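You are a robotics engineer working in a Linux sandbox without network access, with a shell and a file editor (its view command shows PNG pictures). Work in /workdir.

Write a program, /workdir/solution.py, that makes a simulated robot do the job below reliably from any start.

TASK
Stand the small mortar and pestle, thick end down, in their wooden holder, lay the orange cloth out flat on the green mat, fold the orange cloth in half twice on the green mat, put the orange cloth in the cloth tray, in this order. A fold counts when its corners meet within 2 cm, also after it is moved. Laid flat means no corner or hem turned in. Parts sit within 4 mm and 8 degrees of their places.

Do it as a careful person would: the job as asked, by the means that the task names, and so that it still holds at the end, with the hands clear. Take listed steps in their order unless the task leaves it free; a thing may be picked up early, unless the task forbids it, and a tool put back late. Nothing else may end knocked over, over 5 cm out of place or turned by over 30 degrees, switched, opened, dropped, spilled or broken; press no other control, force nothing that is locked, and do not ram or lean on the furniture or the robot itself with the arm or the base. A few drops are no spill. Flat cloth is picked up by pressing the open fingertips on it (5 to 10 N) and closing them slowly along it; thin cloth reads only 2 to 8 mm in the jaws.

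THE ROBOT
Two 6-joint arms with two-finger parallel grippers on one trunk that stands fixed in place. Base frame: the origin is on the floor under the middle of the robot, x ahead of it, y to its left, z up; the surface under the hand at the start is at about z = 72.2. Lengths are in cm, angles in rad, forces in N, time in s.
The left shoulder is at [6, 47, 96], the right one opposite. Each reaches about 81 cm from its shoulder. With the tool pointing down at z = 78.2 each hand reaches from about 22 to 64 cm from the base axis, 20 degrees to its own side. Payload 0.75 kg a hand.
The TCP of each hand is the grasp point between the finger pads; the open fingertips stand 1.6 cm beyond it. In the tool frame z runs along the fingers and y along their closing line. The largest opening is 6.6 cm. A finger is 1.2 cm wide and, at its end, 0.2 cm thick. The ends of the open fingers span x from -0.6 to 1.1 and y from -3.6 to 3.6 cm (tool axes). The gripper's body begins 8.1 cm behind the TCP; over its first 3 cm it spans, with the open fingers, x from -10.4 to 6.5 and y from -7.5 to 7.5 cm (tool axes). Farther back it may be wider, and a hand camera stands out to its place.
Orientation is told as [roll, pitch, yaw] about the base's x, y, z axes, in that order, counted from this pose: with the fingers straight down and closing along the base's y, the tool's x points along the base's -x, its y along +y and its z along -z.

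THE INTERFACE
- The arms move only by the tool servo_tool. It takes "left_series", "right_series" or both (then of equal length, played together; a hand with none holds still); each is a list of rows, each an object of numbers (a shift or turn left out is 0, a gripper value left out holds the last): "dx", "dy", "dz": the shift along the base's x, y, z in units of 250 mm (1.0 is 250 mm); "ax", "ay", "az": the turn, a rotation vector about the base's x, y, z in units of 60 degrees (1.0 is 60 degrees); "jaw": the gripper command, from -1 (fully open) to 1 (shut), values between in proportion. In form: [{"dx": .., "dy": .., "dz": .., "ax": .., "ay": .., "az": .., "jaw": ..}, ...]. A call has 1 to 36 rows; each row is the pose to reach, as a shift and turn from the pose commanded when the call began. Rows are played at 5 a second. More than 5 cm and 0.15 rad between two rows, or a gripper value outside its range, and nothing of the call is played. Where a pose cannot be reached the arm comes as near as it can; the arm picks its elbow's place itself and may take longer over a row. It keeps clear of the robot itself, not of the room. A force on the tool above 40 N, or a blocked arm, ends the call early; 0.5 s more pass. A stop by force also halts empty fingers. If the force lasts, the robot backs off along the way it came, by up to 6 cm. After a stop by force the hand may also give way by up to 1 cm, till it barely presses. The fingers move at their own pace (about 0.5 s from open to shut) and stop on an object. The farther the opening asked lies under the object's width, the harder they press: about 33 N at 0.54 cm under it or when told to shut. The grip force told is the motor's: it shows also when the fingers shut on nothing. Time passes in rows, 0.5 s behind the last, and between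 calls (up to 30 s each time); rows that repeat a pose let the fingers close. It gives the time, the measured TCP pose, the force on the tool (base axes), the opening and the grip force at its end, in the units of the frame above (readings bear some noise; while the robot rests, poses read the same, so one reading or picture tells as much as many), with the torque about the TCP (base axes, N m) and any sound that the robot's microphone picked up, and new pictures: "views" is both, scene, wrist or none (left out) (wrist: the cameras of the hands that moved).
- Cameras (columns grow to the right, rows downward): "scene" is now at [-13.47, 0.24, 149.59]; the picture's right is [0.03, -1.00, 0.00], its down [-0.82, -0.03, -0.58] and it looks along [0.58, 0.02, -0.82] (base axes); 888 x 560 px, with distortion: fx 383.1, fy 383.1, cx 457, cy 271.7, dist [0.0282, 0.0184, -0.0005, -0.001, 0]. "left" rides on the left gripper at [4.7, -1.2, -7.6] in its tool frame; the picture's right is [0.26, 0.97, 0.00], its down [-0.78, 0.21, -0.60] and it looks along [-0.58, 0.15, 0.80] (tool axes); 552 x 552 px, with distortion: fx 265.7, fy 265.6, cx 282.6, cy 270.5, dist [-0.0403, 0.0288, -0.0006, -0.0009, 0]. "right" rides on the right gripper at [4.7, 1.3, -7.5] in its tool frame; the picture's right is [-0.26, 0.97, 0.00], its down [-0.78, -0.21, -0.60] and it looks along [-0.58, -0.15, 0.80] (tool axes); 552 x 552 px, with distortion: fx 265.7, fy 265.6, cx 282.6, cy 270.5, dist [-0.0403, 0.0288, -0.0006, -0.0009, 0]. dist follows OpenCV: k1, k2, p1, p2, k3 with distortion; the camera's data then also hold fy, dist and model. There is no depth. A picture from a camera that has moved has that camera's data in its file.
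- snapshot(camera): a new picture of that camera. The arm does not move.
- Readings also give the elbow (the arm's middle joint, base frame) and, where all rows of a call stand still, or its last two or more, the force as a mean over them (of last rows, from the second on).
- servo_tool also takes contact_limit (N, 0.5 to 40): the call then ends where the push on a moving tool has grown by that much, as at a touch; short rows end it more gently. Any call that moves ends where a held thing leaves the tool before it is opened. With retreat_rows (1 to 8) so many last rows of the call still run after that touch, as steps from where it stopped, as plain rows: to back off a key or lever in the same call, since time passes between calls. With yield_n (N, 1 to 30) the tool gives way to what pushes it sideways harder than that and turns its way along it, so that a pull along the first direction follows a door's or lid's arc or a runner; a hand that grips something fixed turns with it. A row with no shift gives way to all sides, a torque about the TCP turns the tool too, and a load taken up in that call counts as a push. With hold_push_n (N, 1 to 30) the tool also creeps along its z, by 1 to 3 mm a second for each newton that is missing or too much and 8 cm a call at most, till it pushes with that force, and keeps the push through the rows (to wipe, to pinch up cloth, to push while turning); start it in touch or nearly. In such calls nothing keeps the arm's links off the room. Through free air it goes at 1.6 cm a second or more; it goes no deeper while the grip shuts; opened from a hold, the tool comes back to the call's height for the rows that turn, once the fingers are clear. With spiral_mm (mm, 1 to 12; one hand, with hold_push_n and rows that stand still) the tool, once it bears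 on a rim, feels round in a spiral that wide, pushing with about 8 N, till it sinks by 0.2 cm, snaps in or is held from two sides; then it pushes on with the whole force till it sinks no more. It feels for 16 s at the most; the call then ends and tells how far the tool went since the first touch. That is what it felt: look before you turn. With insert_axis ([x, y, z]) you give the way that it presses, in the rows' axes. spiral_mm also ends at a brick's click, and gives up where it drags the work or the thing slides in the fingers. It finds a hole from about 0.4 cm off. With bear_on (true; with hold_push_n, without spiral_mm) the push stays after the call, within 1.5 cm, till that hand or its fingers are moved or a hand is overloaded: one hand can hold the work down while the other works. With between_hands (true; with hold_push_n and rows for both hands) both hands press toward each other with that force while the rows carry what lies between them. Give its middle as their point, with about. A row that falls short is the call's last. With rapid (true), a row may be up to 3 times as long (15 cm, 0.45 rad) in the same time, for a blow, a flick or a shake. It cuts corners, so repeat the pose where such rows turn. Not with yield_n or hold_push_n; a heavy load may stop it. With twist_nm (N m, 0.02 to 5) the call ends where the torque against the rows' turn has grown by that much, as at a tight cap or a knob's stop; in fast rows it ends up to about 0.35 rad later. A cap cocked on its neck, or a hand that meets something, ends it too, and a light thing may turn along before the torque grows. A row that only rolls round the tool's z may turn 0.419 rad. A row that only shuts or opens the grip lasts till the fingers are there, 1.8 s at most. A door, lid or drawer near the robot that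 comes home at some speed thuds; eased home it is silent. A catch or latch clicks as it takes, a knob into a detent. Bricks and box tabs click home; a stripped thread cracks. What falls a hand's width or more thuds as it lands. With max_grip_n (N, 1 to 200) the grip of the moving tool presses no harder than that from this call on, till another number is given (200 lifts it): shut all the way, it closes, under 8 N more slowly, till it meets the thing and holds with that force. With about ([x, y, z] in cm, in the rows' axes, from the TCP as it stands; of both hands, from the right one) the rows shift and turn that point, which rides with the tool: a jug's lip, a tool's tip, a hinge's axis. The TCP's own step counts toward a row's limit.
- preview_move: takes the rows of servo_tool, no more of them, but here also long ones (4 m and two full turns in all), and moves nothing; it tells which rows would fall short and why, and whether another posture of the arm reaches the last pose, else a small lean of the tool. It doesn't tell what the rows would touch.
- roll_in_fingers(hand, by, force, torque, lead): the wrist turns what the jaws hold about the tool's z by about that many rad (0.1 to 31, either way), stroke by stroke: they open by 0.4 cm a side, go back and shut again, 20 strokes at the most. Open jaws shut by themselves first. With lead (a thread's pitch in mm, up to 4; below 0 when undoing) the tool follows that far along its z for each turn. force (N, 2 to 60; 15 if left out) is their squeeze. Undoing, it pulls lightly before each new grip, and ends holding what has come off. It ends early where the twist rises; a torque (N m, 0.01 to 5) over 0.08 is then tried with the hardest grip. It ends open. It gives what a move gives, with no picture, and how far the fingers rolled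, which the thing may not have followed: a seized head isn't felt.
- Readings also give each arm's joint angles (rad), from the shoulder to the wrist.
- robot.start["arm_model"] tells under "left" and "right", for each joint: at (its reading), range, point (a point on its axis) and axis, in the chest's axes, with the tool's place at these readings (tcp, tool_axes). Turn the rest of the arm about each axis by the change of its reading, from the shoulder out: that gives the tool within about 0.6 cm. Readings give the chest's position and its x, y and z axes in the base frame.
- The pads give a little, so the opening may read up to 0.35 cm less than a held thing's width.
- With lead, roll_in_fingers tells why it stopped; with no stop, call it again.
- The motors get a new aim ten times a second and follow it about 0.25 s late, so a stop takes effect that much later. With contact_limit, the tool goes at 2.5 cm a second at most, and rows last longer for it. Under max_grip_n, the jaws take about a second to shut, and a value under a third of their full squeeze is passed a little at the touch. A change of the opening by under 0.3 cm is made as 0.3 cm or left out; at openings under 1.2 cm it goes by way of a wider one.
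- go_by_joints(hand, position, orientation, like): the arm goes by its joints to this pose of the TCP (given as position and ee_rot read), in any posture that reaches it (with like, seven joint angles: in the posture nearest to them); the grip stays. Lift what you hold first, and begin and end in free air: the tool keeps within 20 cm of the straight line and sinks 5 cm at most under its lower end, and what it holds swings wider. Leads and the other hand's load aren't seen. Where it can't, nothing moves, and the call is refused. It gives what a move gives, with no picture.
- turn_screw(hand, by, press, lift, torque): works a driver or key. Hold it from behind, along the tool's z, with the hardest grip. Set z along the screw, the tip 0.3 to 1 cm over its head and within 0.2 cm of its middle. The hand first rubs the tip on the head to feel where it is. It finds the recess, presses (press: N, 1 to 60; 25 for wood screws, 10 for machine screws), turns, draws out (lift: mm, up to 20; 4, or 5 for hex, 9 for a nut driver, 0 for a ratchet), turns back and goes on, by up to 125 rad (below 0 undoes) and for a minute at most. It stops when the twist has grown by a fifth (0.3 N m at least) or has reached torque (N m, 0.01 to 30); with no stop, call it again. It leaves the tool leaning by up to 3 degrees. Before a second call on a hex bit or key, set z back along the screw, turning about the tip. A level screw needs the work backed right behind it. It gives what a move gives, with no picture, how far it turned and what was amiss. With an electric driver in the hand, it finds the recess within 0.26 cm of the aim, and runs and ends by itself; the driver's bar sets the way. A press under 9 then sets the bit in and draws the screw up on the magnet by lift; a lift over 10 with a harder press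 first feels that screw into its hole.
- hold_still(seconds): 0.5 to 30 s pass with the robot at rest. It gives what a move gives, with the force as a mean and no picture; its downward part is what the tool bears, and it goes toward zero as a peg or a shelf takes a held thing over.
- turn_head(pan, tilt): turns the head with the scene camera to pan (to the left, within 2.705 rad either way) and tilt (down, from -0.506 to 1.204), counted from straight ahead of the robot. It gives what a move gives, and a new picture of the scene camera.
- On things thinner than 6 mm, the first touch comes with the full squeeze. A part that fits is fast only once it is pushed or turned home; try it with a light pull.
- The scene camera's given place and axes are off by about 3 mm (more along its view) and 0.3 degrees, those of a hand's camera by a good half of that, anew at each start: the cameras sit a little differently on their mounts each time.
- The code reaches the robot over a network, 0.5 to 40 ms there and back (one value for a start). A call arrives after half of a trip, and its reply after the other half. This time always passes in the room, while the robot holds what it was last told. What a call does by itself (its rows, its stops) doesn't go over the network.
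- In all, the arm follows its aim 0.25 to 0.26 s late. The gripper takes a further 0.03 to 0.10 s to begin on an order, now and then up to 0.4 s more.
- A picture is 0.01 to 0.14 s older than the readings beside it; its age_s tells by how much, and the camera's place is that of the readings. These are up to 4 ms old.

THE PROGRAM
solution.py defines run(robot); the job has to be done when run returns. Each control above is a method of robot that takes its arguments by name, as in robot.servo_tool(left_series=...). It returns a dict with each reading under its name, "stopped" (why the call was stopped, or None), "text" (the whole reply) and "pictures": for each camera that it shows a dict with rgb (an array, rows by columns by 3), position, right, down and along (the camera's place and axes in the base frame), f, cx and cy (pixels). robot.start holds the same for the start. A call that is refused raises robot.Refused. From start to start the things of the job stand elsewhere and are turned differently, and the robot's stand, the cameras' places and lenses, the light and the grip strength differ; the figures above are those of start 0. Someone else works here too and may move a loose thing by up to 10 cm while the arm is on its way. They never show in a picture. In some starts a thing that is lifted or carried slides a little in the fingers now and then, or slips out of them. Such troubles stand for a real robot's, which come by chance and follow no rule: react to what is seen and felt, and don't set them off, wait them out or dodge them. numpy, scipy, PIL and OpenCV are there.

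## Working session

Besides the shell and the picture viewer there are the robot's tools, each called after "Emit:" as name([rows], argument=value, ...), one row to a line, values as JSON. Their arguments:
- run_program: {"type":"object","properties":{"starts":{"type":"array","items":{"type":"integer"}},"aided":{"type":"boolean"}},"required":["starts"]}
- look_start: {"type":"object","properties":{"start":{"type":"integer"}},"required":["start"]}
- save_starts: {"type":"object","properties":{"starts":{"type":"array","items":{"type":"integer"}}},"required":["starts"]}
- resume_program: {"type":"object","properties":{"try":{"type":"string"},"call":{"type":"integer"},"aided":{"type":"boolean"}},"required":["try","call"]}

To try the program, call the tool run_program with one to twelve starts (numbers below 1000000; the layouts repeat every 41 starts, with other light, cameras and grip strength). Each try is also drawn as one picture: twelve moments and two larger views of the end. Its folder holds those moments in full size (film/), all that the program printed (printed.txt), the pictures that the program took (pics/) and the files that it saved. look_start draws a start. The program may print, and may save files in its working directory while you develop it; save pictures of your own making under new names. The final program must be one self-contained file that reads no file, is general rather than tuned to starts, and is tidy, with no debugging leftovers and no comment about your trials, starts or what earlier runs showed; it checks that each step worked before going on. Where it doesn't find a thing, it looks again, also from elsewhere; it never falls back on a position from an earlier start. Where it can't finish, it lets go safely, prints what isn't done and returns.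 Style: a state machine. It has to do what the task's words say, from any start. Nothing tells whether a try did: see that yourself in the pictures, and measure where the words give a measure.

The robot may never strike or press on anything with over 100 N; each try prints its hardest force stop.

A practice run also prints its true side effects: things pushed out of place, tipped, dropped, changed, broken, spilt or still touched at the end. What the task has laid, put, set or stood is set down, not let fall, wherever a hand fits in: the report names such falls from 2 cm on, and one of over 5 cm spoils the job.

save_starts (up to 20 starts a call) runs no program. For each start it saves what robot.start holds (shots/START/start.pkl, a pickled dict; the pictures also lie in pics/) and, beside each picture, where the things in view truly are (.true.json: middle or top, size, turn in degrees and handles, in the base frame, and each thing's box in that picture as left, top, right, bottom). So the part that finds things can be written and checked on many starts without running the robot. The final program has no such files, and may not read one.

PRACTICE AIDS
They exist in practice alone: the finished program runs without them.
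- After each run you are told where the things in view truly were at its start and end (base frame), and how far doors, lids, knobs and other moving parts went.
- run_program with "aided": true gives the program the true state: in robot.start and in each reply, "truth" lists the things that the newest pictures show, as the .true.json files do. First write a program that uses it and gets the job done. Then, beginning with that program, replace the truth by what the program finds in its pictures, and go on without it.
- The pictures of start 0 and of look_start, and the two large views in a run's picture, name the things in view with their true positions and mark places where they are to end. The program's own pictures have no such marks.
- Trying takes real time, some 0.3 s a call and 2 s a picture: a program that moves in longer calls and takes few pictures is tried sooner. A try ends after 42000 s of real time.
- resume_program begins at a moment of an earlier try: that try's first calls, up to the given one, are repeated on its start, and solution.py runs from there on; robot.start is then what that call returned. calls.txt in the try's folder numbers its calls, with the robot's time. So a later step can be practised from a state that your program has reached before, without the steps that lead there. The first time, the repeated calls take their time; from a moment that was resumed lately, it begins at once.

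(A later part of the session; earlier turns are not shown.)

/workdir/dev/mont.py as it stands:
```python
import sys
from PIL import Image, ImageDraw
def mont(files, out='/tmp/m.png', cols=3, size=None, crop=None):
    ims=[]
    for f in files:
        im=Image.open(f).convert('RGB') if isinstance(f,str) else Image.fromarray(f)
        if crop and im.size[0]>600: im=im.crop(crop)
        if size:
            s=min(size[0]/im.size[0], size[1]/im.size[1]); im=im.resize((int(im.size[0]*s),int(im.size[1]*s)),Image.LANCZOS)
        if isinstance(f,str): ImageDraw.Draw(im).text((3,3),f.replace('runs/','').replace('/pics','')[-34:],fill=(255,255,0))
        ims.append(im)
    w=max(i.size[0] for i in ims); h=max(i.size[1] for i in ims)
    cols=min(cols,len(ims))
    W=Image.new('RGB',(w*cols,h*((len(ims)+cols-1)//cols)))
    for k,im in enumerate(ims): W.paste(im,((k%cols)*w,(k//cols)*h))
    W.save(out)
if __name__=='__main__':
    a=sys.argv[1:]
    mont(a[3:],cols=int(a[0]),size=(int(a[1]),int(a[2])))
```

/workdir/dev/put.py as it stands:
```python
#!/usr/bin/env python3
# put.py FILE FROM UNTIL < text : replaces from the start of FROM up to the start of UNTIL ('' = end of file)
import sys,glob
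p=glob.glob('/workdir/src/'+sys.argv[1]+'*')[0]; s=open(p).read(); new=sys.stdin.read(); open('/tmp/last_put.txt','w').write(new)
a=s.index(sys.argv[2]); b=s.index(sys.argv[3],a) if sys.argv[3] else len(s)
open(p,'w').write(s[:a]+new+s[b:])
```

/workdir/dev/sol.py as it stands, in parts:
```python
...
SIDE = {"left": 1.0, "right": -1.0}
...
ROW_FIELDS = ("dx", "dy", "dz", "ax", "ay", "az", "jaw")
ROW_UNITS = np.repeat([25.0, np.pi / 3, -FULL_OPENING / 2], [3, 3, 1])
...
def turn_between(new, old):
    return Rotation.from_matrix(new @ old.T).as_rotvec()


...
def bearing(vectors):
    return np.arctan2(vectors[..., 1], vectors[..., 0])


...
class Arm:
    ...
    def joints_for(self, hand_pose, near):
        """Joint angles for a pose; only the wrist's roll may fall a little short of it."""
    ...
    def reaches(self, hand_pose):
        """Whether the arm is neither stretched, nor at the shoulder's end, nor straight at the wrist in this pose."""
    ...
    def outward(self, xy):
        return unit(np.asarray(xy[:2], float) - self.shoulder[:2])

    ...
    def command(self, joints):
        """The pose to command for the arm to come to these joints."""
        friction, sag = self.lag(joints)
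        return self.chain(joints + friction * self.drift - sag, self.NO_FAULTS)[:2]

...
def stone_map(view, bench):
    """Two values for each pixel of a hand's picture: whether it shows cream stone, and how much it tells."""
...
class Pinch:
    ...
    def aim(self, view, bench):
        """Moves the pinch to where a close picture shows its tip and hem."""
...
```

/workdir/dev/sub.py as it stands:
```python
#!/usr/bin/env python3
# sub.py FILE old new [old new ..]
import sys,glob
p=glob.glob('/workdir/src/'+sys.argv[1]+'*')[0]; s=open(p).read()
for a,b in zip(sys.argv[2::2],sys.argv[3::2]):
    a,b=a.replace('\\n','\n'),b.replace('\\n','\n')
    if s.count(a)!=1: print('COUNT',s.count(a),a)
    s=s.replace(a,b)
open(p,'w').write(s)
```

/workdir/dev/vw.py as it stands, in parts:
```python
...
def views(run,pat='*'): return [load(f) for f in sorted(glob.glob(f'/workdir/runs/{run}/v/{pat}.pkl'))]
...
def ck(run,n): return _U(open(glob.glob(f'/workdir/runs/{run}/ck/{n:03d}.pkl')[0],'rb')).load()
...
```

```bash
cd /workdir; sed -n '60,240p' src/40*.py; grep -E 'checkpoint|TROUBLE|set_down|STOP|pick_up' runs/096_start178/log.txt | head -32 | cut -c1-150
```

```text
def dark_bands(level):
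    return np.tanh(cv2.morphologyEx(level, cv2.MORPH_BLACKHAT, disk(6)) / 0.15)


def circle_scores(view, grid, circle, slope=(0.0, 0.0)):
    radius, height = circle
    sight = grid.mean((0, 1)) + height * UP - view.place
    outline = CIRCLE - np.outer(CIRCLE @ slope, sight[:2] / sight[2] + np.divide(slope, 2))
    return outline_scores(view, grid + height * UP, radius * outline, slopes, CIRCLE)


def best_of(grid, scores):
    best = np.unravel_index(scores.argmax(), scores.shape)
    return scores[best], grid[best][:2]


def find_circle(view, near, reach, circle, slope=(0.0, 0.0)):
    """Score and middle of a circle above a point or near it."""
    grid = grid_round(near, (reach, reach), 0.04, near[2])
    return best_of(grid, circle_scores(view, grid, circle, slope))


def find_holder(view, bench):
    """Middle and yaw of the holder, from its empty socket and from its ring or the mortar in it."""
    grid = grid_round(bench.mat[:2] - (0, 28), (22, 26), 0.125, HOLDER_FLOOR)
    red, green, _ = channels(view, 2.0)
    sockets, rings = (circle_scores(view, grid, circle) * (sample(red / green, view.pixels(grid + circle[1] * UP)) > 1.12)
                      for circle in (PESTLE.seat_circle, MORTAR.seat_circle))
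    rings = np.maximum(rings, circle_scores(view, grid, MORTAR.top_circle) * (MORTAR in bench.seated))
    socket_score, socket = best_of(grid, sockets)
    spaced = np.abs(norm(grid[..., :2] - socket) - MORTAR.seat_offset + PESTLE.seat_offset) < 0.4
    ring_score, ring = best_of(grid, rings * spaced)
    if min(socket_score, ring_score) < 0.35:
        return None
    return socket - PESTLE.seat_offset * unit(ring - socket), bearing(ring - socket)


def find_tray(view, bench):
    """Middle and yaw of the tray, from the shade on its four walls."""
    grid = grid_round(bench.mat[:2] - (0, 30), (15, 15), 0.25, (TRAY_RIM + TRAY_FLOOR) / 2)
    walls = (MAT_NORMALS[:, None] + np.linspace(-0.9, 0.9, 30)[:, None] * left_of(MAT_NORMALS)[:, None]) * TRAY_HALF
    fits = []
    for yaw in np.linspace(-0.56, 0.56, 29):
        sides = [outline_scores(view, grid, turned(0.97 * wall, yaw), dark_bands, 1.0) for wall in walls]
        fits.append((*best_of(grid, np.abs(np.prod(sides, 0)) ** 0.25), yaw))
    score, middle, yaw = max(fits, key=lambda fit: fit[0])
    return (middle, yaw) if score > 0.3 else None


def clear_of_fingers(view):
    """The part of a hand's picture that its open fingers leave free."""
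    free = np.ones(view.rgb.shape[:2], np.uint8)
    place, axes = view.tool
    for side in (1, -1):
        outline = view.pixels(place + FINGER_OUTLINE * (1, side, 1) @ axes.T)
        outline[[0, 3]] += 2000 * unit(outline[[0, 3]] - outline[[1, 2]])
        outline[[0, 3]] += 0.2 * (outline[[0, 3]] - outline[[3, 0]])
        cv2.fillConvexPoly(free, outline.astype(np.int32), 0)
    return cv2.erode(free, disk(8))


def stone_map(view, bench):
    """Two values for each pixel of a hand's picture: whether it shows cream stone, and how much it tells."""
    red, green, _ = channels(view, 1.0)
    tint = np.log(red / green)
    table = grid_round(bench.mat, TABLE_HALF, 1.0, TABLE_Z)
    bare = view.pixels(table[~bench.covers("mat", table, 1)])
    bare = bare[(np.abs(sample(green, bare) - 175) < 70) & (np.abs(sample(tint, bare)) < 0.15)]
    if len(bare) > 30:
        tint -= np.median(sample(tint, bare))
    rows, columns = np.mgrid[2:len(red):4, 2:red.shape[1]:4]
    on_mat = bench.covers("mat", view.on_plane(np.stack([columns, rows], -1), MAT_Z), -1.2).reshape(rows.shape)
    on_mat = cv2.resize(on_mat.astype(np.uint8), red.shape[::-1]) > 0
    cream = tint / np.interp(green, (100, 160, 250), (0.1, 0.07, 0.025))
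    stone = np.where(on_mat, np.interp(tint, (-0.22, -0.05), (0, 1)), np.interp(cream, (0.3, 0.7), (0, 1)))
    stone *= np.interp(tint, (0.15, 0.21), (1, 0))
    telling = np.interp(np.maximum(red, green), (40, 60), (0, 1)) * clear_of_fingers(view)
    stone = cv2.morphologyEx((stone * telling).astype(np.float32), cv2.MORPH_OPEN, disk(2))
    return np.dstack([stone, telling]).astype(np.float32)


def silhouette(view, points):
    return cv2.convexHull(np.clip(view.pixels(points), -2000, 2000).astype(np.float32))[:, 0]


def stone_score(sights, piece, foot, axis):
    """How much more stone the pictures show just inside a piece's outline than just outside it."""
    points, sums = foot + piece.surface(axis), 0
    for view, stone in sights:
        outline = resampled(silhouette(view, points), count=48)
        out = left_of(unit(np.roll(outline, 1, 0) - np.roll(outline, -1, 0))) * view.focal[0] / norm(foot - view.place)
        offsets = np.array([-0.6, -0.35, -0.15, 0.15, 0.35, 0.6])
        sums = sums + sample(stone, outline + offsets[:, None, None] * out).reshape(2, -1, 2).mean(1)
    inside, outside = sums[:, 0] / np.maximum(sums[:, 1], 0.5 + 0.2 * len(sights))
    return inside - outside


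def fit_piece(sights, piece, foot, axis, freedoms):
    """Score, foot and axis of the piece, moved till it fits the pictures best.

    The freedoms count off: shifts along x and y, a turn on the level, a shift in height, and a tilt.
    """
    def placed(values):
        x, y, swing, z, tilt = np.pad(values, (0, 5 - len(values)))
        across = np.r_[left_of(heading(bearing(axis))), 0]
        new_axis = unit(axis + (swing * across + tilt * np.cross(across, axis)) / 3)
        return foot + (x, y, z) + (axis - new_axis) * piece.height / 2, new_axis

    simplex = np.vstack([np.zeros(freedoms), 0.2 * freedoms * np.eye(freedoms)])
    fit = minimize(lambda values: -stone_score(sights, piece, *placed(values)), simplex[0], method="Nelder-Mead",
                   options={"initial_simplex": simplex, "xatol": 0.02, "fatol": 0.002, "maxfev": 45 * freedoms})
    return -fit.fun, *placed(fit.x)


def seek_piece(sights, bench, piece, near, axes, freedoms, lift=0.0):
    """Score, foot and axis of the best fit round a place."""
    grid, guesses = grid_round(near, (13, 18), 0.5, 0.0), []
    grid[..., 2] = bench.floor(grid) + lift
    for axis in axes:
        feet = grid + (1 - abs(axis[2])) * piece.radius * UP
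        points = feet[:, :, None] + piece.surface(axis, 0.7, 4)
        sums = sum(sample(stone, view.pixels(points)).mean(2) for view, stone in sights)
        scores = cv2.GaussianBlur(sums[..., 0] / (sums[..., 1] + 0.2 * len(sights)), (0, 0), 0.6)
        peaks = (scores >= cv2.dilate(scores, disk(3))) & (scores > 0.25) & (grid[..., 0] > DECK_X)
        guesses += [(score, foot, axis) for score, foot in zip(scores[peaks], feet[peaks])]
    guesses.sort(key=lambda guess: -guess[0])
    fits = [fit_piece(sights, piece, foot, axis, freedoms) for _, foot, axis in guesses[:4 + len(axes) // 2]]
    return max(fits, key=lambda fit: fit[0], default=(0.0, None, None))


def bowl_near(views, foot):
    """Where the mortar stands if the pictures agree on the rim of its bowl near a place, or None."""
    scores, middles = zip(*(find_circle(view, foot, 1.0, MORTAR.top_circle) for view in views))
    if min(scores) < 0.8 or norm(middles[0] - middles[-1]) > 0.4:
        return None
    return np.r_[np.mean(middles, 0), foot[2]]


def spot_pieces(views, bench, near, least_score):
    """Foot and axis of each piece that hand pictures show round a place: standing, lying, or leaning on something."""
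    sights, found = [(view, stone_map(view, bench)) for view in views], {}
    for piece, fallen in ((MORTAR, [UP]), (PESTLE, LYING)):
        best = seek_piece(sights, bench, piece, near, [UP], 2)
        if piece is MORTAR and 0.15 < best[0] < 0.7:
            foot = bowl_near(views, best[1])
            best = best if foot is None else (0.8, foot, UP)
        for freedoms, lift in ((3, 0.0), (5, 1.0)):
            if best[0] < 0.7:
                other = seek_piece(sights, bench, piece, near, fallen, freedoms, lift)
                best = other if other[0] > max(best[0] + 0.15, least_score + 0.08) and other[1][2] > TABLE_Z else best
        score, foot, axis = best
        if score > least_score:
            found[piece] = foot, axis
            for view, stone in sights:
                cv2.fillConvexPoly(stone, silhouette(view, foot + piece.surface(axis, 1.1)).astype(np.int32), 0)
    return found


def still_there(view, bench, piece, foot, axis):
    """Whether a last picture from close by shows a piece in its place."""
    score, seen, _ = fit_piece([(view, stone_map(view, bench))], piece, foot, axis, 2)
    bowl = bowl_near([view], foot) if piece is MORTAR else None
    if bowl is not None:
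        score, seen = 1.0, bowl
    return score > 0.25 and norm(seen - foot) < 1.4 - 0.8 * axis[2]


def seated_at(views, bench, piece):
    """Where pictures from two sides show the piece level and as deep as its seat lets it go; None if they don't."""
    def fits(slope):
        return zip(*(find_circle(view, bench.seat(piece), 1.4, piece.top_circle, slope) for view in views))

    scores, middles = fits((0.0, 0.0))
    tilted = piece is MORTAR and any(sum(next(fits(0.25 * way))) > sum(scores) for way in CIRCLE[::15])
    if tilted or min(scores) < 0.65 or norm(middles[0] - middles[1]) > 0.3:
        return None
    return np.mean(middles, 0)


[0 t=0 r=0] checkpoint set_up
[27 t=32 r=48] checkpoint survey
[31 t=37 r=58] checkpoint find_piece
[134 t=154 r=239] TROUBLE Trouble the pestle is not in sight @ find_piece locate
[135 t=154 r=240] checkpoint recover
[138 t=160 r=245] checkpoint survey
[141 t=160 r=251] checkpoint find_piece
[145 t=165 r=258] checkpoint relay_piece
[152 t=174 r=269]   pick_up   left mortar [[25.09, 22.41, 72.0], [0.0, 0.0, 1.0]] [25.09, 22.41, 73.35, -0.26, 0.0, 0.0] -> [0.06, 0.0, 0.06] [5.49, 6
[160 t=182 r=283]   set_down  left [27.94, 0.02, 73.49, -0.26, 0.0, 0.0] 0.0 -> 0.04 [0.12, -0.18, 0.04, 0.0, 0.0, -0.0]
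[164 t=187 r=289] checkpoint find_piece
[169 t=195 r=300] checkpoint seat_piece
[186 t=213 r=324]   pick_up   right mortar [[28.06, -0.34, 72.2], [0.0, 0.0, 1.0]] [27.9, -0.38, 73.72, 0.26, -0.14, -0.04] -> [0.07, 0.0, 0.13] [6.57
[199 t=226 r=348]   set_down  right [22.36, -34.4, 74.21, 0.06, -0.15, -0.01] 1.03 -> -0.03 [-0.04, -0.02, -0.03, 0.0, -0.0, 0.0]
[203 t=230 r=355] checkpoint check_seat
[207 t=234 r=361] checkpoint find_piece
[212 t=240 r=370] checkpoint relay_piece
[220 t=250 r=383]   pick_up   left pestle [[26.75, 36.38, 72.0], [0.0, 0.0, 1.0]] [26.75, 36.38, 75.6, -0.86, 0.0, 0.0] -> [0.07, -0.0, -0.01] [1.4, 6
[229 t=261 r=401]   set_down  left [27.93, 0.02, 75.81, -0.26, 0.0, 0.0] 0.0 -> -0.04 [0.06, -0.17, -0.04, -0.0, 0.0, -0.0]
[233 t=266 r=408] checkpoint find_piece
[238 t=274 r=418] checkpoint seat_piece
[254 t=293 r=440]   pick_up   right pestle [[28.07, -0.06, 72.2], [0.0, 0.0, 1.0]] [27.85, -0.11, 76.1, 0.26, -0.14, -0.04] -> [-0.04, 0.0, -0.04] [3.
[263 t=302 r=457]   set_down  right [22.45, -43.76, 76.73, 0.26, -0.14, -0.04] 2.37 -> 2.23 [0.12, 0.07, 2.23, -0.01, 0.0, 0.0]
[263 t=302 r=457] checkpoint put_back
[272 t=313 r=476]   set_down  right [27.85, -0.11, 76.1, 0.26, -0.14, -0.04] 0.0 -> -0.66 [0.13, -0.15, -0.66, -0.01, -0.0, -0.0]
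[276 t=318 r=482] checkpoint find_piece
[280 t=321 r=488] checkpoint relay_piece
[281 t=326 r=492] TROUBLE Trouble the left hand cannot reach [27.1 -0.1 83.3  0.3 -0.8 -0.3] @ relay_piece take_piece plan_transfer allows joints_for
[282 t=326 r=494] checkpoint recover
[284 t=329 r=497] checkpoint survey
[287 t=329 r=503] checkpoint find_piece
[291 t=335 r=510] checkpoint relay_piece
```

```bash
cd /workdir; sed -n '252,276p' runs/096_start178/trace.txt | cut -c1-120; grep -E '^\[(199|20[0-7]|24[0-9]|25[0-9]|26[0-9]|27[0-9]) ' runs/096_start178/log.txt | grep -v seek_piece | cut -c1-260; ls runs/096_start178/v | sed -n '60,100p' | tr '\n' ' '; cd dev; python3 vw.py 4 400 '096_start178:033*' '096_start178:035*' '096_start178:209*' '096_start178:24[0-9]*' '096_start178:25[0-9]*' '096_start178:27[0-9]*' '096_start178:280*'
```

```text
252 servo_tool 289.2 | r [28.19, 0.8, 77.91] F[2.7, 6.5, -4.4] w3.91 
253 servo_tool 292.0 | r [28.33, 0.85, 77.91] F[4.7, 8.7, 0.8] w1.3 
254 servo_tool 292.7 | r [28.32, 0.84, 77.91] F[2.7, 5.7, -0.6] w1.27 
255 servo_tool 297.1 | r [23.31, -42.9, 83.34] F[3.6, 0.6, 1.2] w1.24 
256 snapshot None right
257 servo_tool 297.9 | r [23.58, -43.26, 82.72] F[1.7, 0.0, 4.9] w1.24 
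258 servo_tool 298.6 | r [23.57, -43.41, 81.99] F[1.7, -0.2, 4.4] w1.24 
259 servo_tool 299.4 | r [23.47, -43.29, 81.57] F[0.1, -0.2, 3.8] w1.24 
260 servo_tool 300.1 | r [23.55, -43.25, 81.27] F[1.9, 0.3, 4.2] w1.24 
261 servo_tool 300.8 | r [23.53, -43.27, 80.93] F[1.5, 0.1, 4.3] w1.24 
262 servo_tool 301.6 | r [23.53, -43.28, 80.54] F[1.6, 0.0, 3.5] w1.24 
263 servo_tool 302.3 | r [23.65, -43.2, 80.31] F[-0.6, 1.2, 17.8] w1.24 
264 servo_tool 306.9 | r [28.18, 0.34, 79.74] F[-6.5, -11.2, 0.8] w1.24 
265 servo_tool 307.6 | r [28.16, 0.76, 79.93] F[-5.4, -9.7, 0.3] w1.24 
266 servo_tool 308.4 | r [28.42, 0.78, 79.59] F[2.5, 1.6, 5.8] w1.24 
267 servo_tool 309.2 | r [28.46, 0.6, 79.01] F[1.6, 3.1, 4.2] w1.24 
268 servo_tool 309.9 | r [28.35, 0.55, 78.54] F[-1.8, -4.4, 4.1] w1.24 
269 servo_tool 310.7 | r [28.34, 0.56, 78.31] F[-1.1, -3.8, 3.9] w1.24 
270 servo_tool 311.4 | r [28.33, 0.59, 77.91] F[-1.2, -4.7, 4.5] w1.24 
271 servo_tool 312.1 | r [28.33, 0.66, 77.66] F[2.6, 1.9, 3.8] w1.24 
272 servo_tool 312.9 | r [28.3, 0.59, 77.21] F[-2.2, -3.3, 4.0] w1.24 
273 servo_tool 313.6 | r [28.32, 0.6, 77.13] F[0.2, -0.4, 3.9] w1.24 
274 servo_tool 314.8 | r [28.16, 0.48, 76.88] F[1.0, 0.7, 1.6] w1.64 
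275 servo_tool 316.2 | r [28.16, 0.48, 76.88] F[1.1, 0.5, 2.1] w3.94 
276 servo_tool 317.9 | r [29.12, 0.83, 81.43] F[1.1, 2.5, -6.5] w3.94 
[199 t=226 r=348]   set_down  right [22.36, -34.4, 74.21, 0.06, -0.15, -0.01] 1.03 -> -0.03 [-0.04, -0.02, -0.03, 0.0, -0.0, 0.0]
[203 t=230 r=355] checkpoint check_seat
[207 t=234 r=361]   find_circle  [22.62, -34.38, 72.8] 1.4 [2.28, 3.3] [0.0, 0.0] -> [0.95, [22.7, -34.7]] [([23.1, -34.5, 74.5], 0), ([26.8, 36.7, 75.5], 0), ([23.1, -38.7, 73.7], 0)]
[207 t=234 r=361]   find_circle  [22.62, -34.38, 72.8] 1.4 [2.28, 3.3] [0.0, 0.0] -> [0.95, [22.66, -34.78]] [([23.1, -34.5, 74.5], 0), ([26.8, 36.7, 75.5], 0), ([23.1, -38.7, 73.7], 0)]
[207 t=234 r=361]   find_circle  [22.62, -34.38, 72.8] 1.4 [2.28, 3.3] [0.25, 0.0] -> [0.92, [22.7, -34.66]] [([23.1, -34.5, 74.5], 0), ([26.8, 36.7, 75.5], 0), ([23.1, -38.7, 73.7], 0)]
[207 t=234 r=361]   find_circle  [22.62, -34.38, 72.8] 1.4 [2.28, 3.3] [0.25, 0.0] -> [0.87, [22.7, -34.78]] [([23.1, -34.5, 74.5], 0), ([26.8, 36.7, 75.5], 0), ([23.1, -38.7, 73.7], 0)]
[207 t=234 r=361]   find_circle  [22.62, -34.38, 72.8] 1.4 [2.28, 3.3] [0.18, 0.18] -> [0.91, [22.7, -34.66]] [([23.1, -34.5, 74.5], 0), ([26.8, 36.7, 75.5], 0), ([23.1, -38.7, 73.7], 0)]
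[207 t=234 r=361]   find_circle  [22.62, -34.38, 72.8] 1.4 [2.28, 3.3] [0.18, 0.18] -> [0.81, [22.74, -34.7]] [([23.1, -34.5, 74.5], 0), ([26.8, 36.7, 75.5], 0), ([23.1, -38.7, 73.7], 0)]
[207 t=234 r=361]   find_circle  [22.62, -34.38, 72.8] 1.4 [2.28, 3.3] [0.0, 0.25] -> [0.92, [22.7, -34.66]] [([23.1, -34.5, 74.5], 0), ([26.8, 36.7, 75.5], 0), ([23.1, -38.7, 73.7], 0)]
[207 t=234 r=361]   find_circle  [22.62, -34.38, 72.8] 1.4 [2.28, 3.3] [0.0, 0.25] -> [0.74, [22.66, -34.62]] [([23.1, -34.5, 74.5], 0), ([26.8, 36.7, 75.5], 0), ([23.1, -38.7, 73.7], 0)]
[207 t=234 r=361]   find_circle  [22.62, -34.38, 72.8] 1.4 [2.28, 3.3] [-0.18, 0.18] -> [0.87, [22.66, -34.7]] [([23.1, -34.5, 74.5], 0), ([26.8, 36.7, 75.5], 0), ([23.1, -38.7, 73.7], 0)]
[207 t=234 r=361]   find_circle  [22.62, -34.38, 72.8] 1.4 [2.28, 3.3] [-0.18, 0.18] -> [0.68, [22.78, -34.9]] [([23.1, -34.5, 74.5], 0), ([26.8, 36.7, 75.5], 0), ([23.1, -38.7, 73.7], 0)]
[207 t=234 r=361]   find_circle  [22.62, -34.38, 72.8] 1.4 [2.28, 3.3] [-0.25, 0.0] -> [0.86, [22.74, -34.62]] [([23.1, -34.5, 74.5], 0), ([26.8, 36.7, 75.5], 0), ([23.1, -38.7, 73.7], 0)]
[207 t=234 r=361]   find_circle  [22.62, -34.38, 72.8] 1.4 [2.28, 3.3] [-0.25, 0.0] -> [0.74, [22.7, -34.74]] [([23.1, -34.5, 74.5], 0), ([26.8, 36.7, 75.5], 0), ([23.1, -38.7, 73.7], 0)]
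[207 t=234 r=361]   find_circle  [22.62, -34.38, 72.8] 1.4 [2.28, 3.3] [-0.18, -0.18] -> [0.75, [22.74, -34.66]] [([23.1, -34.5, 74.5], 0), ([26.8, 36.7, 75.5], 0), ([23.1, -38.7, 73.7], 0)]
[207 t=234 r=361]   find_circle  [22.62, -34.38, 72.8] 1.4 [2.28, 3.3] [-0.18, -0.18] -> [0.89, [22.66, -34.74]] [([23.1, -34.5, 74.5], 0), ([26.8, 36.7, 75.5], 0), ([23.1, -38.7, 73.7], 0)]
[207 t=234 r=361]   find_circle  [22.62, -34.38, 72.8] 1.4 [2.28, 3.3] [-0.0, -0.25] -> [0.74, [22.7, -34.66]] [([23.1, -34.5, 74.5], 0), ([26.8, 36.7, 75.5], 0), ([23.1, -38.7, 73.7], 0)]
[207 t=234 r=361]   find_circle  [22.62, -34.38, 72.8] 1.4 [2.28, 3.3] [-0.0, -0.25] -> [0.87, [22.7, -34.74]] [([23.1, -34.5, 74.5], 0), ([26.8, 36.7, 75.5], 0), ([23.1, -38.7, 73.7], 0)]
[207 t=234 r=361]   find_circle  [22.62, -34.38, 72.8] 1.4 [2.28, 3.3] [0.18, -0.18] -> [0.82, [22.7, -34.62]] [([23.1, -34.5, 74.5], 0), ([26.8, 36.7, 75.5], 0), ([23.1, -38.7, 73.7], 0)]
[207 t=234 r=361]   find_circle  [22.62, -34.38, 72.8] 1.4 [2.28, 3.3] [0.18, -0.18] -> [0.88, [22.7, -34.74]] [([23.1, -34.5, 74.5], 0), ([26.8, 36.7, 75.5], 0), ([23.1, -38.7, 73.7], 0)]
[207 t=234 r=361]   seated_at ['', '']  mortar -> [22.68, -34.74] 
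[207 t=234 r=361] checkpoint find_piece
[240 t=278 r=423]   find_circle  [22.3, -43.64, 72.8] 2.0 [1.07, 2.37] -> [0.99, [22.62, -43.72]] [([23.1, -34.5, 74.5], 0), ([28.2, 0.1, 75.7], 0), ([23.1, -38.7, 73.7], 0)]
[241 t=278 r=423] TEXT right hand would fall short: row 5 (row 5: the arm would meet the robot's body; short by 2.9 cm and 0.0 rad; another posture of the arm reaches the last pose)
[242 t=278 r=423] TEXT every row is in reach
[242 t=278 r=423]   plan_transfer   right pestle [[28.07, -0.06, 72.2], [0.0, 0.0, 1.0]] [[22.62, -43.72, 72.8], [0.0, 0.0, 1.0]] -> [[27.85, -0.11, 76.1, 0.26, -0.14, -0.04], [22.4, -43.77, 76.7, 0.26, -0.14, -0.04]] 
[248 t=285 r=430]   lastlook 0.72 [-0.01, -0.03, 0.0] [([23.1, -34.5, 74.5], 0), ([28.2, 0.1, 75.7], 0), ([23.1, -38.7, 73.7], 0)]
[248 t=285 r=430]   still_there   pestle [28.07, -0.06, 72.2] [0.0, 0.0, 1.0] -> True 
[254 t=293 r=440]   pick_up   right pestle [[28.07, -0.06, 72.2], [0.0, 0.0, 1.0]] [27.85, -0.11, 76.1, 0.26, -0.14, -0.04] -> [-0.04, 0.0, -0.04] [3.91, 1.27]
[255 t=297 r=448]   convey   right pestle [22.45, -43.76, 76.73, 0.26, -0.14, -0.04] 3.93 -> None ([[0.25, -0.63, 0.95], [-0.2, 0.34, 0.43]], [3.91, 1.24])
[256 t=297 r=449]   find_circle  [23.0, -34.82, 72.8] 0.6 [2.28, 3.3] -> [0.6, [22.68, -34.62]] [([23.1, -34.5, 74.5], 0), ([22.9, -43.0, 79.2], 4), ([23.1, -38.7, 73.7], 0)]
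[263 t=302 r=457]   set_down  right [22.45, -43.76, 76.73, 0.26, -0.14, -0.04] 2.37 -> 2.23 [0.12, 0.07, 2.23, -0.01, 0.0, 0.0]
[263 t=302 r=457] checkpoint put_back
[264 t=307 r=466]   convey   right pestle [27.85, -0.11, 76.1, 0.26, -0.14, -0.04] 3.9 -> None ([[0.25, -0.63, 0.96], [0.04, -0.39, -0.33]], [3.91, 1.24])
[272 t=313 r=476]   set_down  right [27.85, -0.11, 76.1, 0.26, -0.14, -0.04] 0.0 -> -0.66 [0.13, -0.15, -0.66, -0.01, -0.0, -0.0]
[276 t=318 r=482] checkpoint find_piece
122_right.pkl 124_right.pkl 126_right.pkl 128_right.pkl 130_right.pkl 132_right.pkl 134_right.pkl 135_scene.pkl 139_scene.pkl 140_scene.pkl 141_scene.pkl 143_left.pkl 145_left.pkl 148_left.pkl 167_right.pkl 169_right.pkl 171_right.pkl 178_right.pkl 188_right.pkl 205_right.pkl 207_right.pkl 210_left.pkl 212_left.pkl 216_left.pkl 236_right.pkl 238_right.pkl 240_right.pkl 248_right.pkl 256_right.pkl 278_right.pkl 280_right.pkl 282_scene.pkl 285_scene.pkl 286_scene.pkl 287_scene.pkl 289_right.pkl 291_right.pkl 293_scene.pkl 296_scene.pkl 297_scene.pkl 298_scene.pkl 
```

View /tmp/m.png

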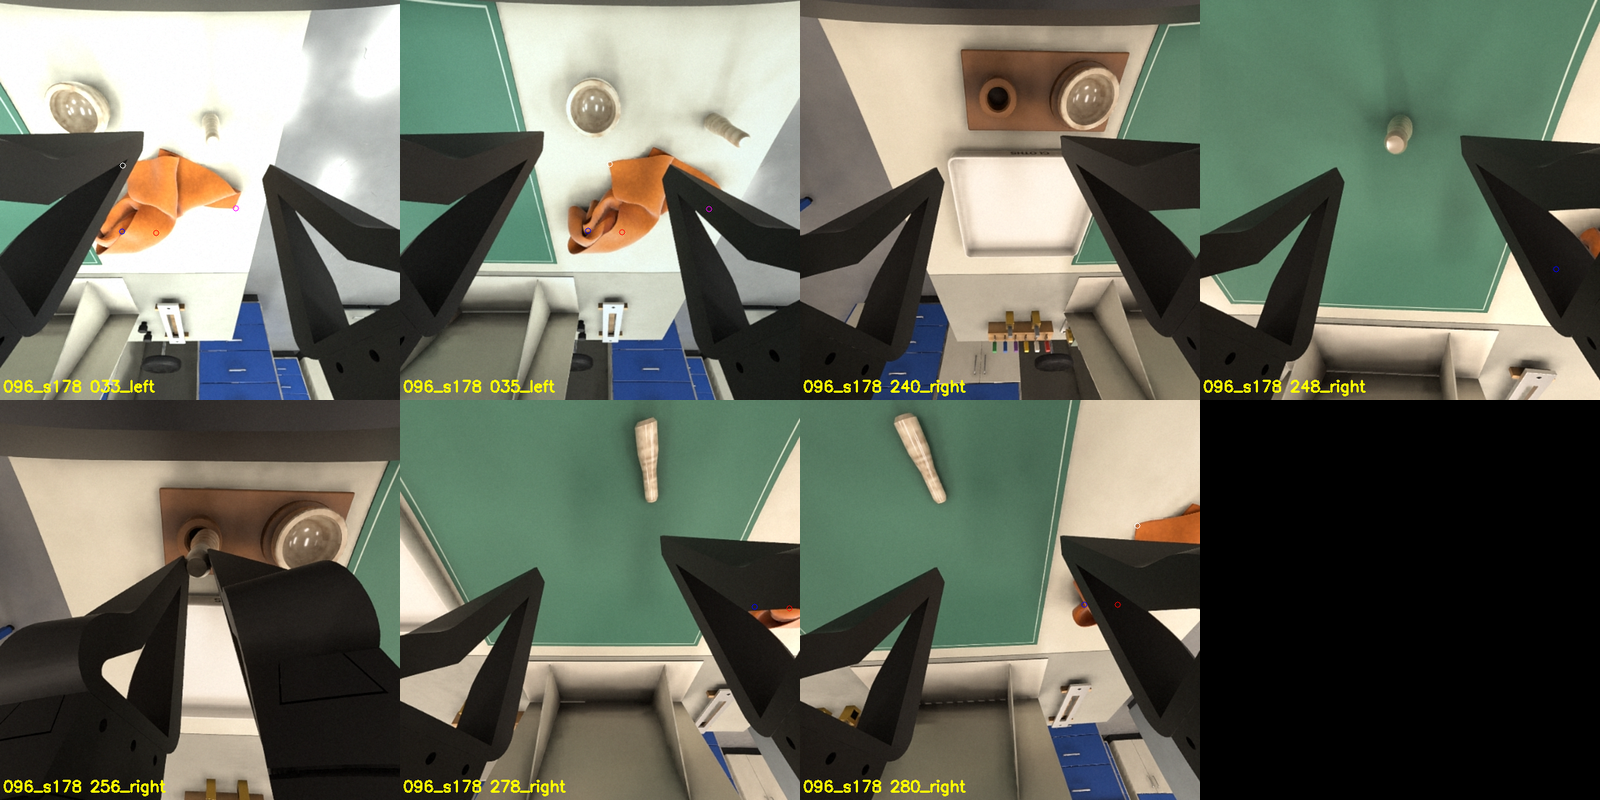

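```bash
cd /workdir; python3 dev/put.py 10 '    def allows(' '    def grip(' <<'E'
    def allows(self, hand, poses):
        """Whether the robot lets a hand go through these poses, for all it knows of its own body."""
        arm, rows = self.arms[hand], []
        for hand_pose in poses:
            joints = arm.usual_joints(hand_pose)
            if joints is None:
                return False
            place, axes = arm.command(joints)
            row = np.r_[place - arm.aim[0], turn_between(axes, arm.aim[1])] / ROW_UNITS[:6]
            rows.append(dict(zip(ROW_FIELDS, row.tolist() + [-1])))
        return "short by" not in self.robot.preview_move(**{hand + "_series": rows})["text"]

E
python3 dev/put.py 10 '    def can_take(' '    def outward(' <<'E'
    def usual_joints(self, hand_pose):
        """Joint angles for a pose in the arm's usual posture, or None."""
        swing = -SIDE[self.hand] * bearing(self.outward(hand_pose))
        usual = np.array([swing, 0.6, 1.5, 0.0, 0.9, swing + SIDE[self.hand] * hand_pose[3]])
        try:
            return self.joints_for(hand_pose, usual)
        except Trouble:
            return None

    def can_take(self, hand_pose):
        """Whether the arm comes to this pose in its usual posture, clear of the joints' ends."""
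        joints = self.usual_joints(hand_pose) if self.reaches(hand_pose) else None
        if joints is None:
            return False
        return abs(joints[3]) < 2.0 and 0.15 < joints[4] < self.limits[4, 1] - 0.1 and abs(joints[5]) < 2.9

E
python3 dev/sub.py 45 '        stopped = rig.move(reachable(rig, {hand: path}), speed=14)' '        stopped = any(rig.move(reachable(rig, {hand: part}), speed=14) for part in (path[0], path))' '            return\n    raise Trouble(stopped)' '            return\n    raise Trouble(f"the hand with the {piece.name} keeps being stopped")'
dev/b; cd dev; ls *.py | tr '\n' ' '; grep -l plan_transfer *.py; grep 'seek_piece.*pestle' ../runs/096_start178/log.txt | grep '1.0\]\] 2' | grep -v None | cut -c1-12,60-200 | head -8; cat > p9.py <<'E'
from vw import *
job,_=ck('096_start178',31); ims=[]
for v in views('096_start178','03[35]*'):
    s=stone_map(v,job.bench); ims+=[v.rgb[60:260,40:540],np.dstack([s[...,0]*255]*3).astype(np.uint8)[60:260,40:540]]
mont(ims,cols=2,size=(750,300))
E
python3 p9.py
```

```text
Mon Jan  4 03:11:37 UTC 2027
a1.py a2.py a3.py a4.py a5.py a6.py c1.py e1.py e10.py e11.py e12.py e13.py e14.py e15.py e16.py e17.py e18.py e19.py e2.py e20.py e21.py e22.py e23.py e24.py e25.py e26.py e27.py e28.py e29.py e3.py e30.py e31.py e32.py e33.py e34.py e35.py e36.py e37.py e38.py e39.py e4.py e40.py e5.py e6.py e7.py e8.py e9.py f1.py f10.py f11.py f12.py f13.py f14.py f2.py f3.py f4.py f5.py f6.py f7.py f8.py f9.py flat.py g1.py g2.py geo.py h1.py h2.py harness.py lib0.py mont.py names.py ocol.py old_60_v3.py old_80_v3.py put.py seq.py side.py sol.py sub.py t.py t1.py t2.py t3.py t4.py t5.py t6.py t7.py t8.py t9.py tips.py tm.py top.py vw.py xcal.py xcloth.py xfilm.py xjob.py xpiece.py xrub.py xscoop.py xstroke.py xtrial.py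 z.py z2.py z3.py zside.py old_80_v3.py
sol.py
xpiece.py
z3.py
[35 t=42 r=6 pestle [23.25, 29.76] [[0.0, 0.0, 1.0]] 2 -> [0.35, [26.66, 36.19, 72.0], [0.0, 0.0, 1.0]] 
[85 t=99 r=1  pestle [23.25, 29.76] [[0.0, 0.0, 1.0]] 2 -> [0.62, [26.74, 36.47, 72.0], [0.0, 0.0, 1.0]] 
[89 t=104 r=]  pestle [26.74, 36.47] [[0.0, 0.0, 1.0]] 2 -> [0.23, [26.56, 36.41, 72.0], [0.0, 0.0, 1.0]] 
[97 t=111 r=]  pestle [46.25, 29.76] [[0.0, 0.0, 1.0]] 2 -> [0.2, [45.13, 29.57, 72.0], [0.0, 0.0, 1.0]] 
[145 t=165 r]]  pestle [25.04, 22.32] [[0.0, 0.0, 1.0]] 2 -> [0.51, [26.72, 36.44, 72.0], [0.0, 0.0, 1.0]] 
[212 t=240 r]]  pestle [26.72, 36.44] [[0.0, 0.0, 1.0]] 2 -> [0.52, [26.75, 36.38, 72.0], [0.0, 0.0, 1.0]] 
[238 t=274 r]]  pestle [28.1, 0.2] [[0.0, 0.0, 1.0]] 2 -> [0.78, [28.07, -0.06, 72.2], [0.0, 0.0, 1.0]] 
[280 t=321 r]]  pestle [28.07, -0.06] [[0.0, 0.0, 1.0]] 2 -> [0.29, [23.74, -1.45, 72.2], [0.0, 0.0, 1.0]] 
```

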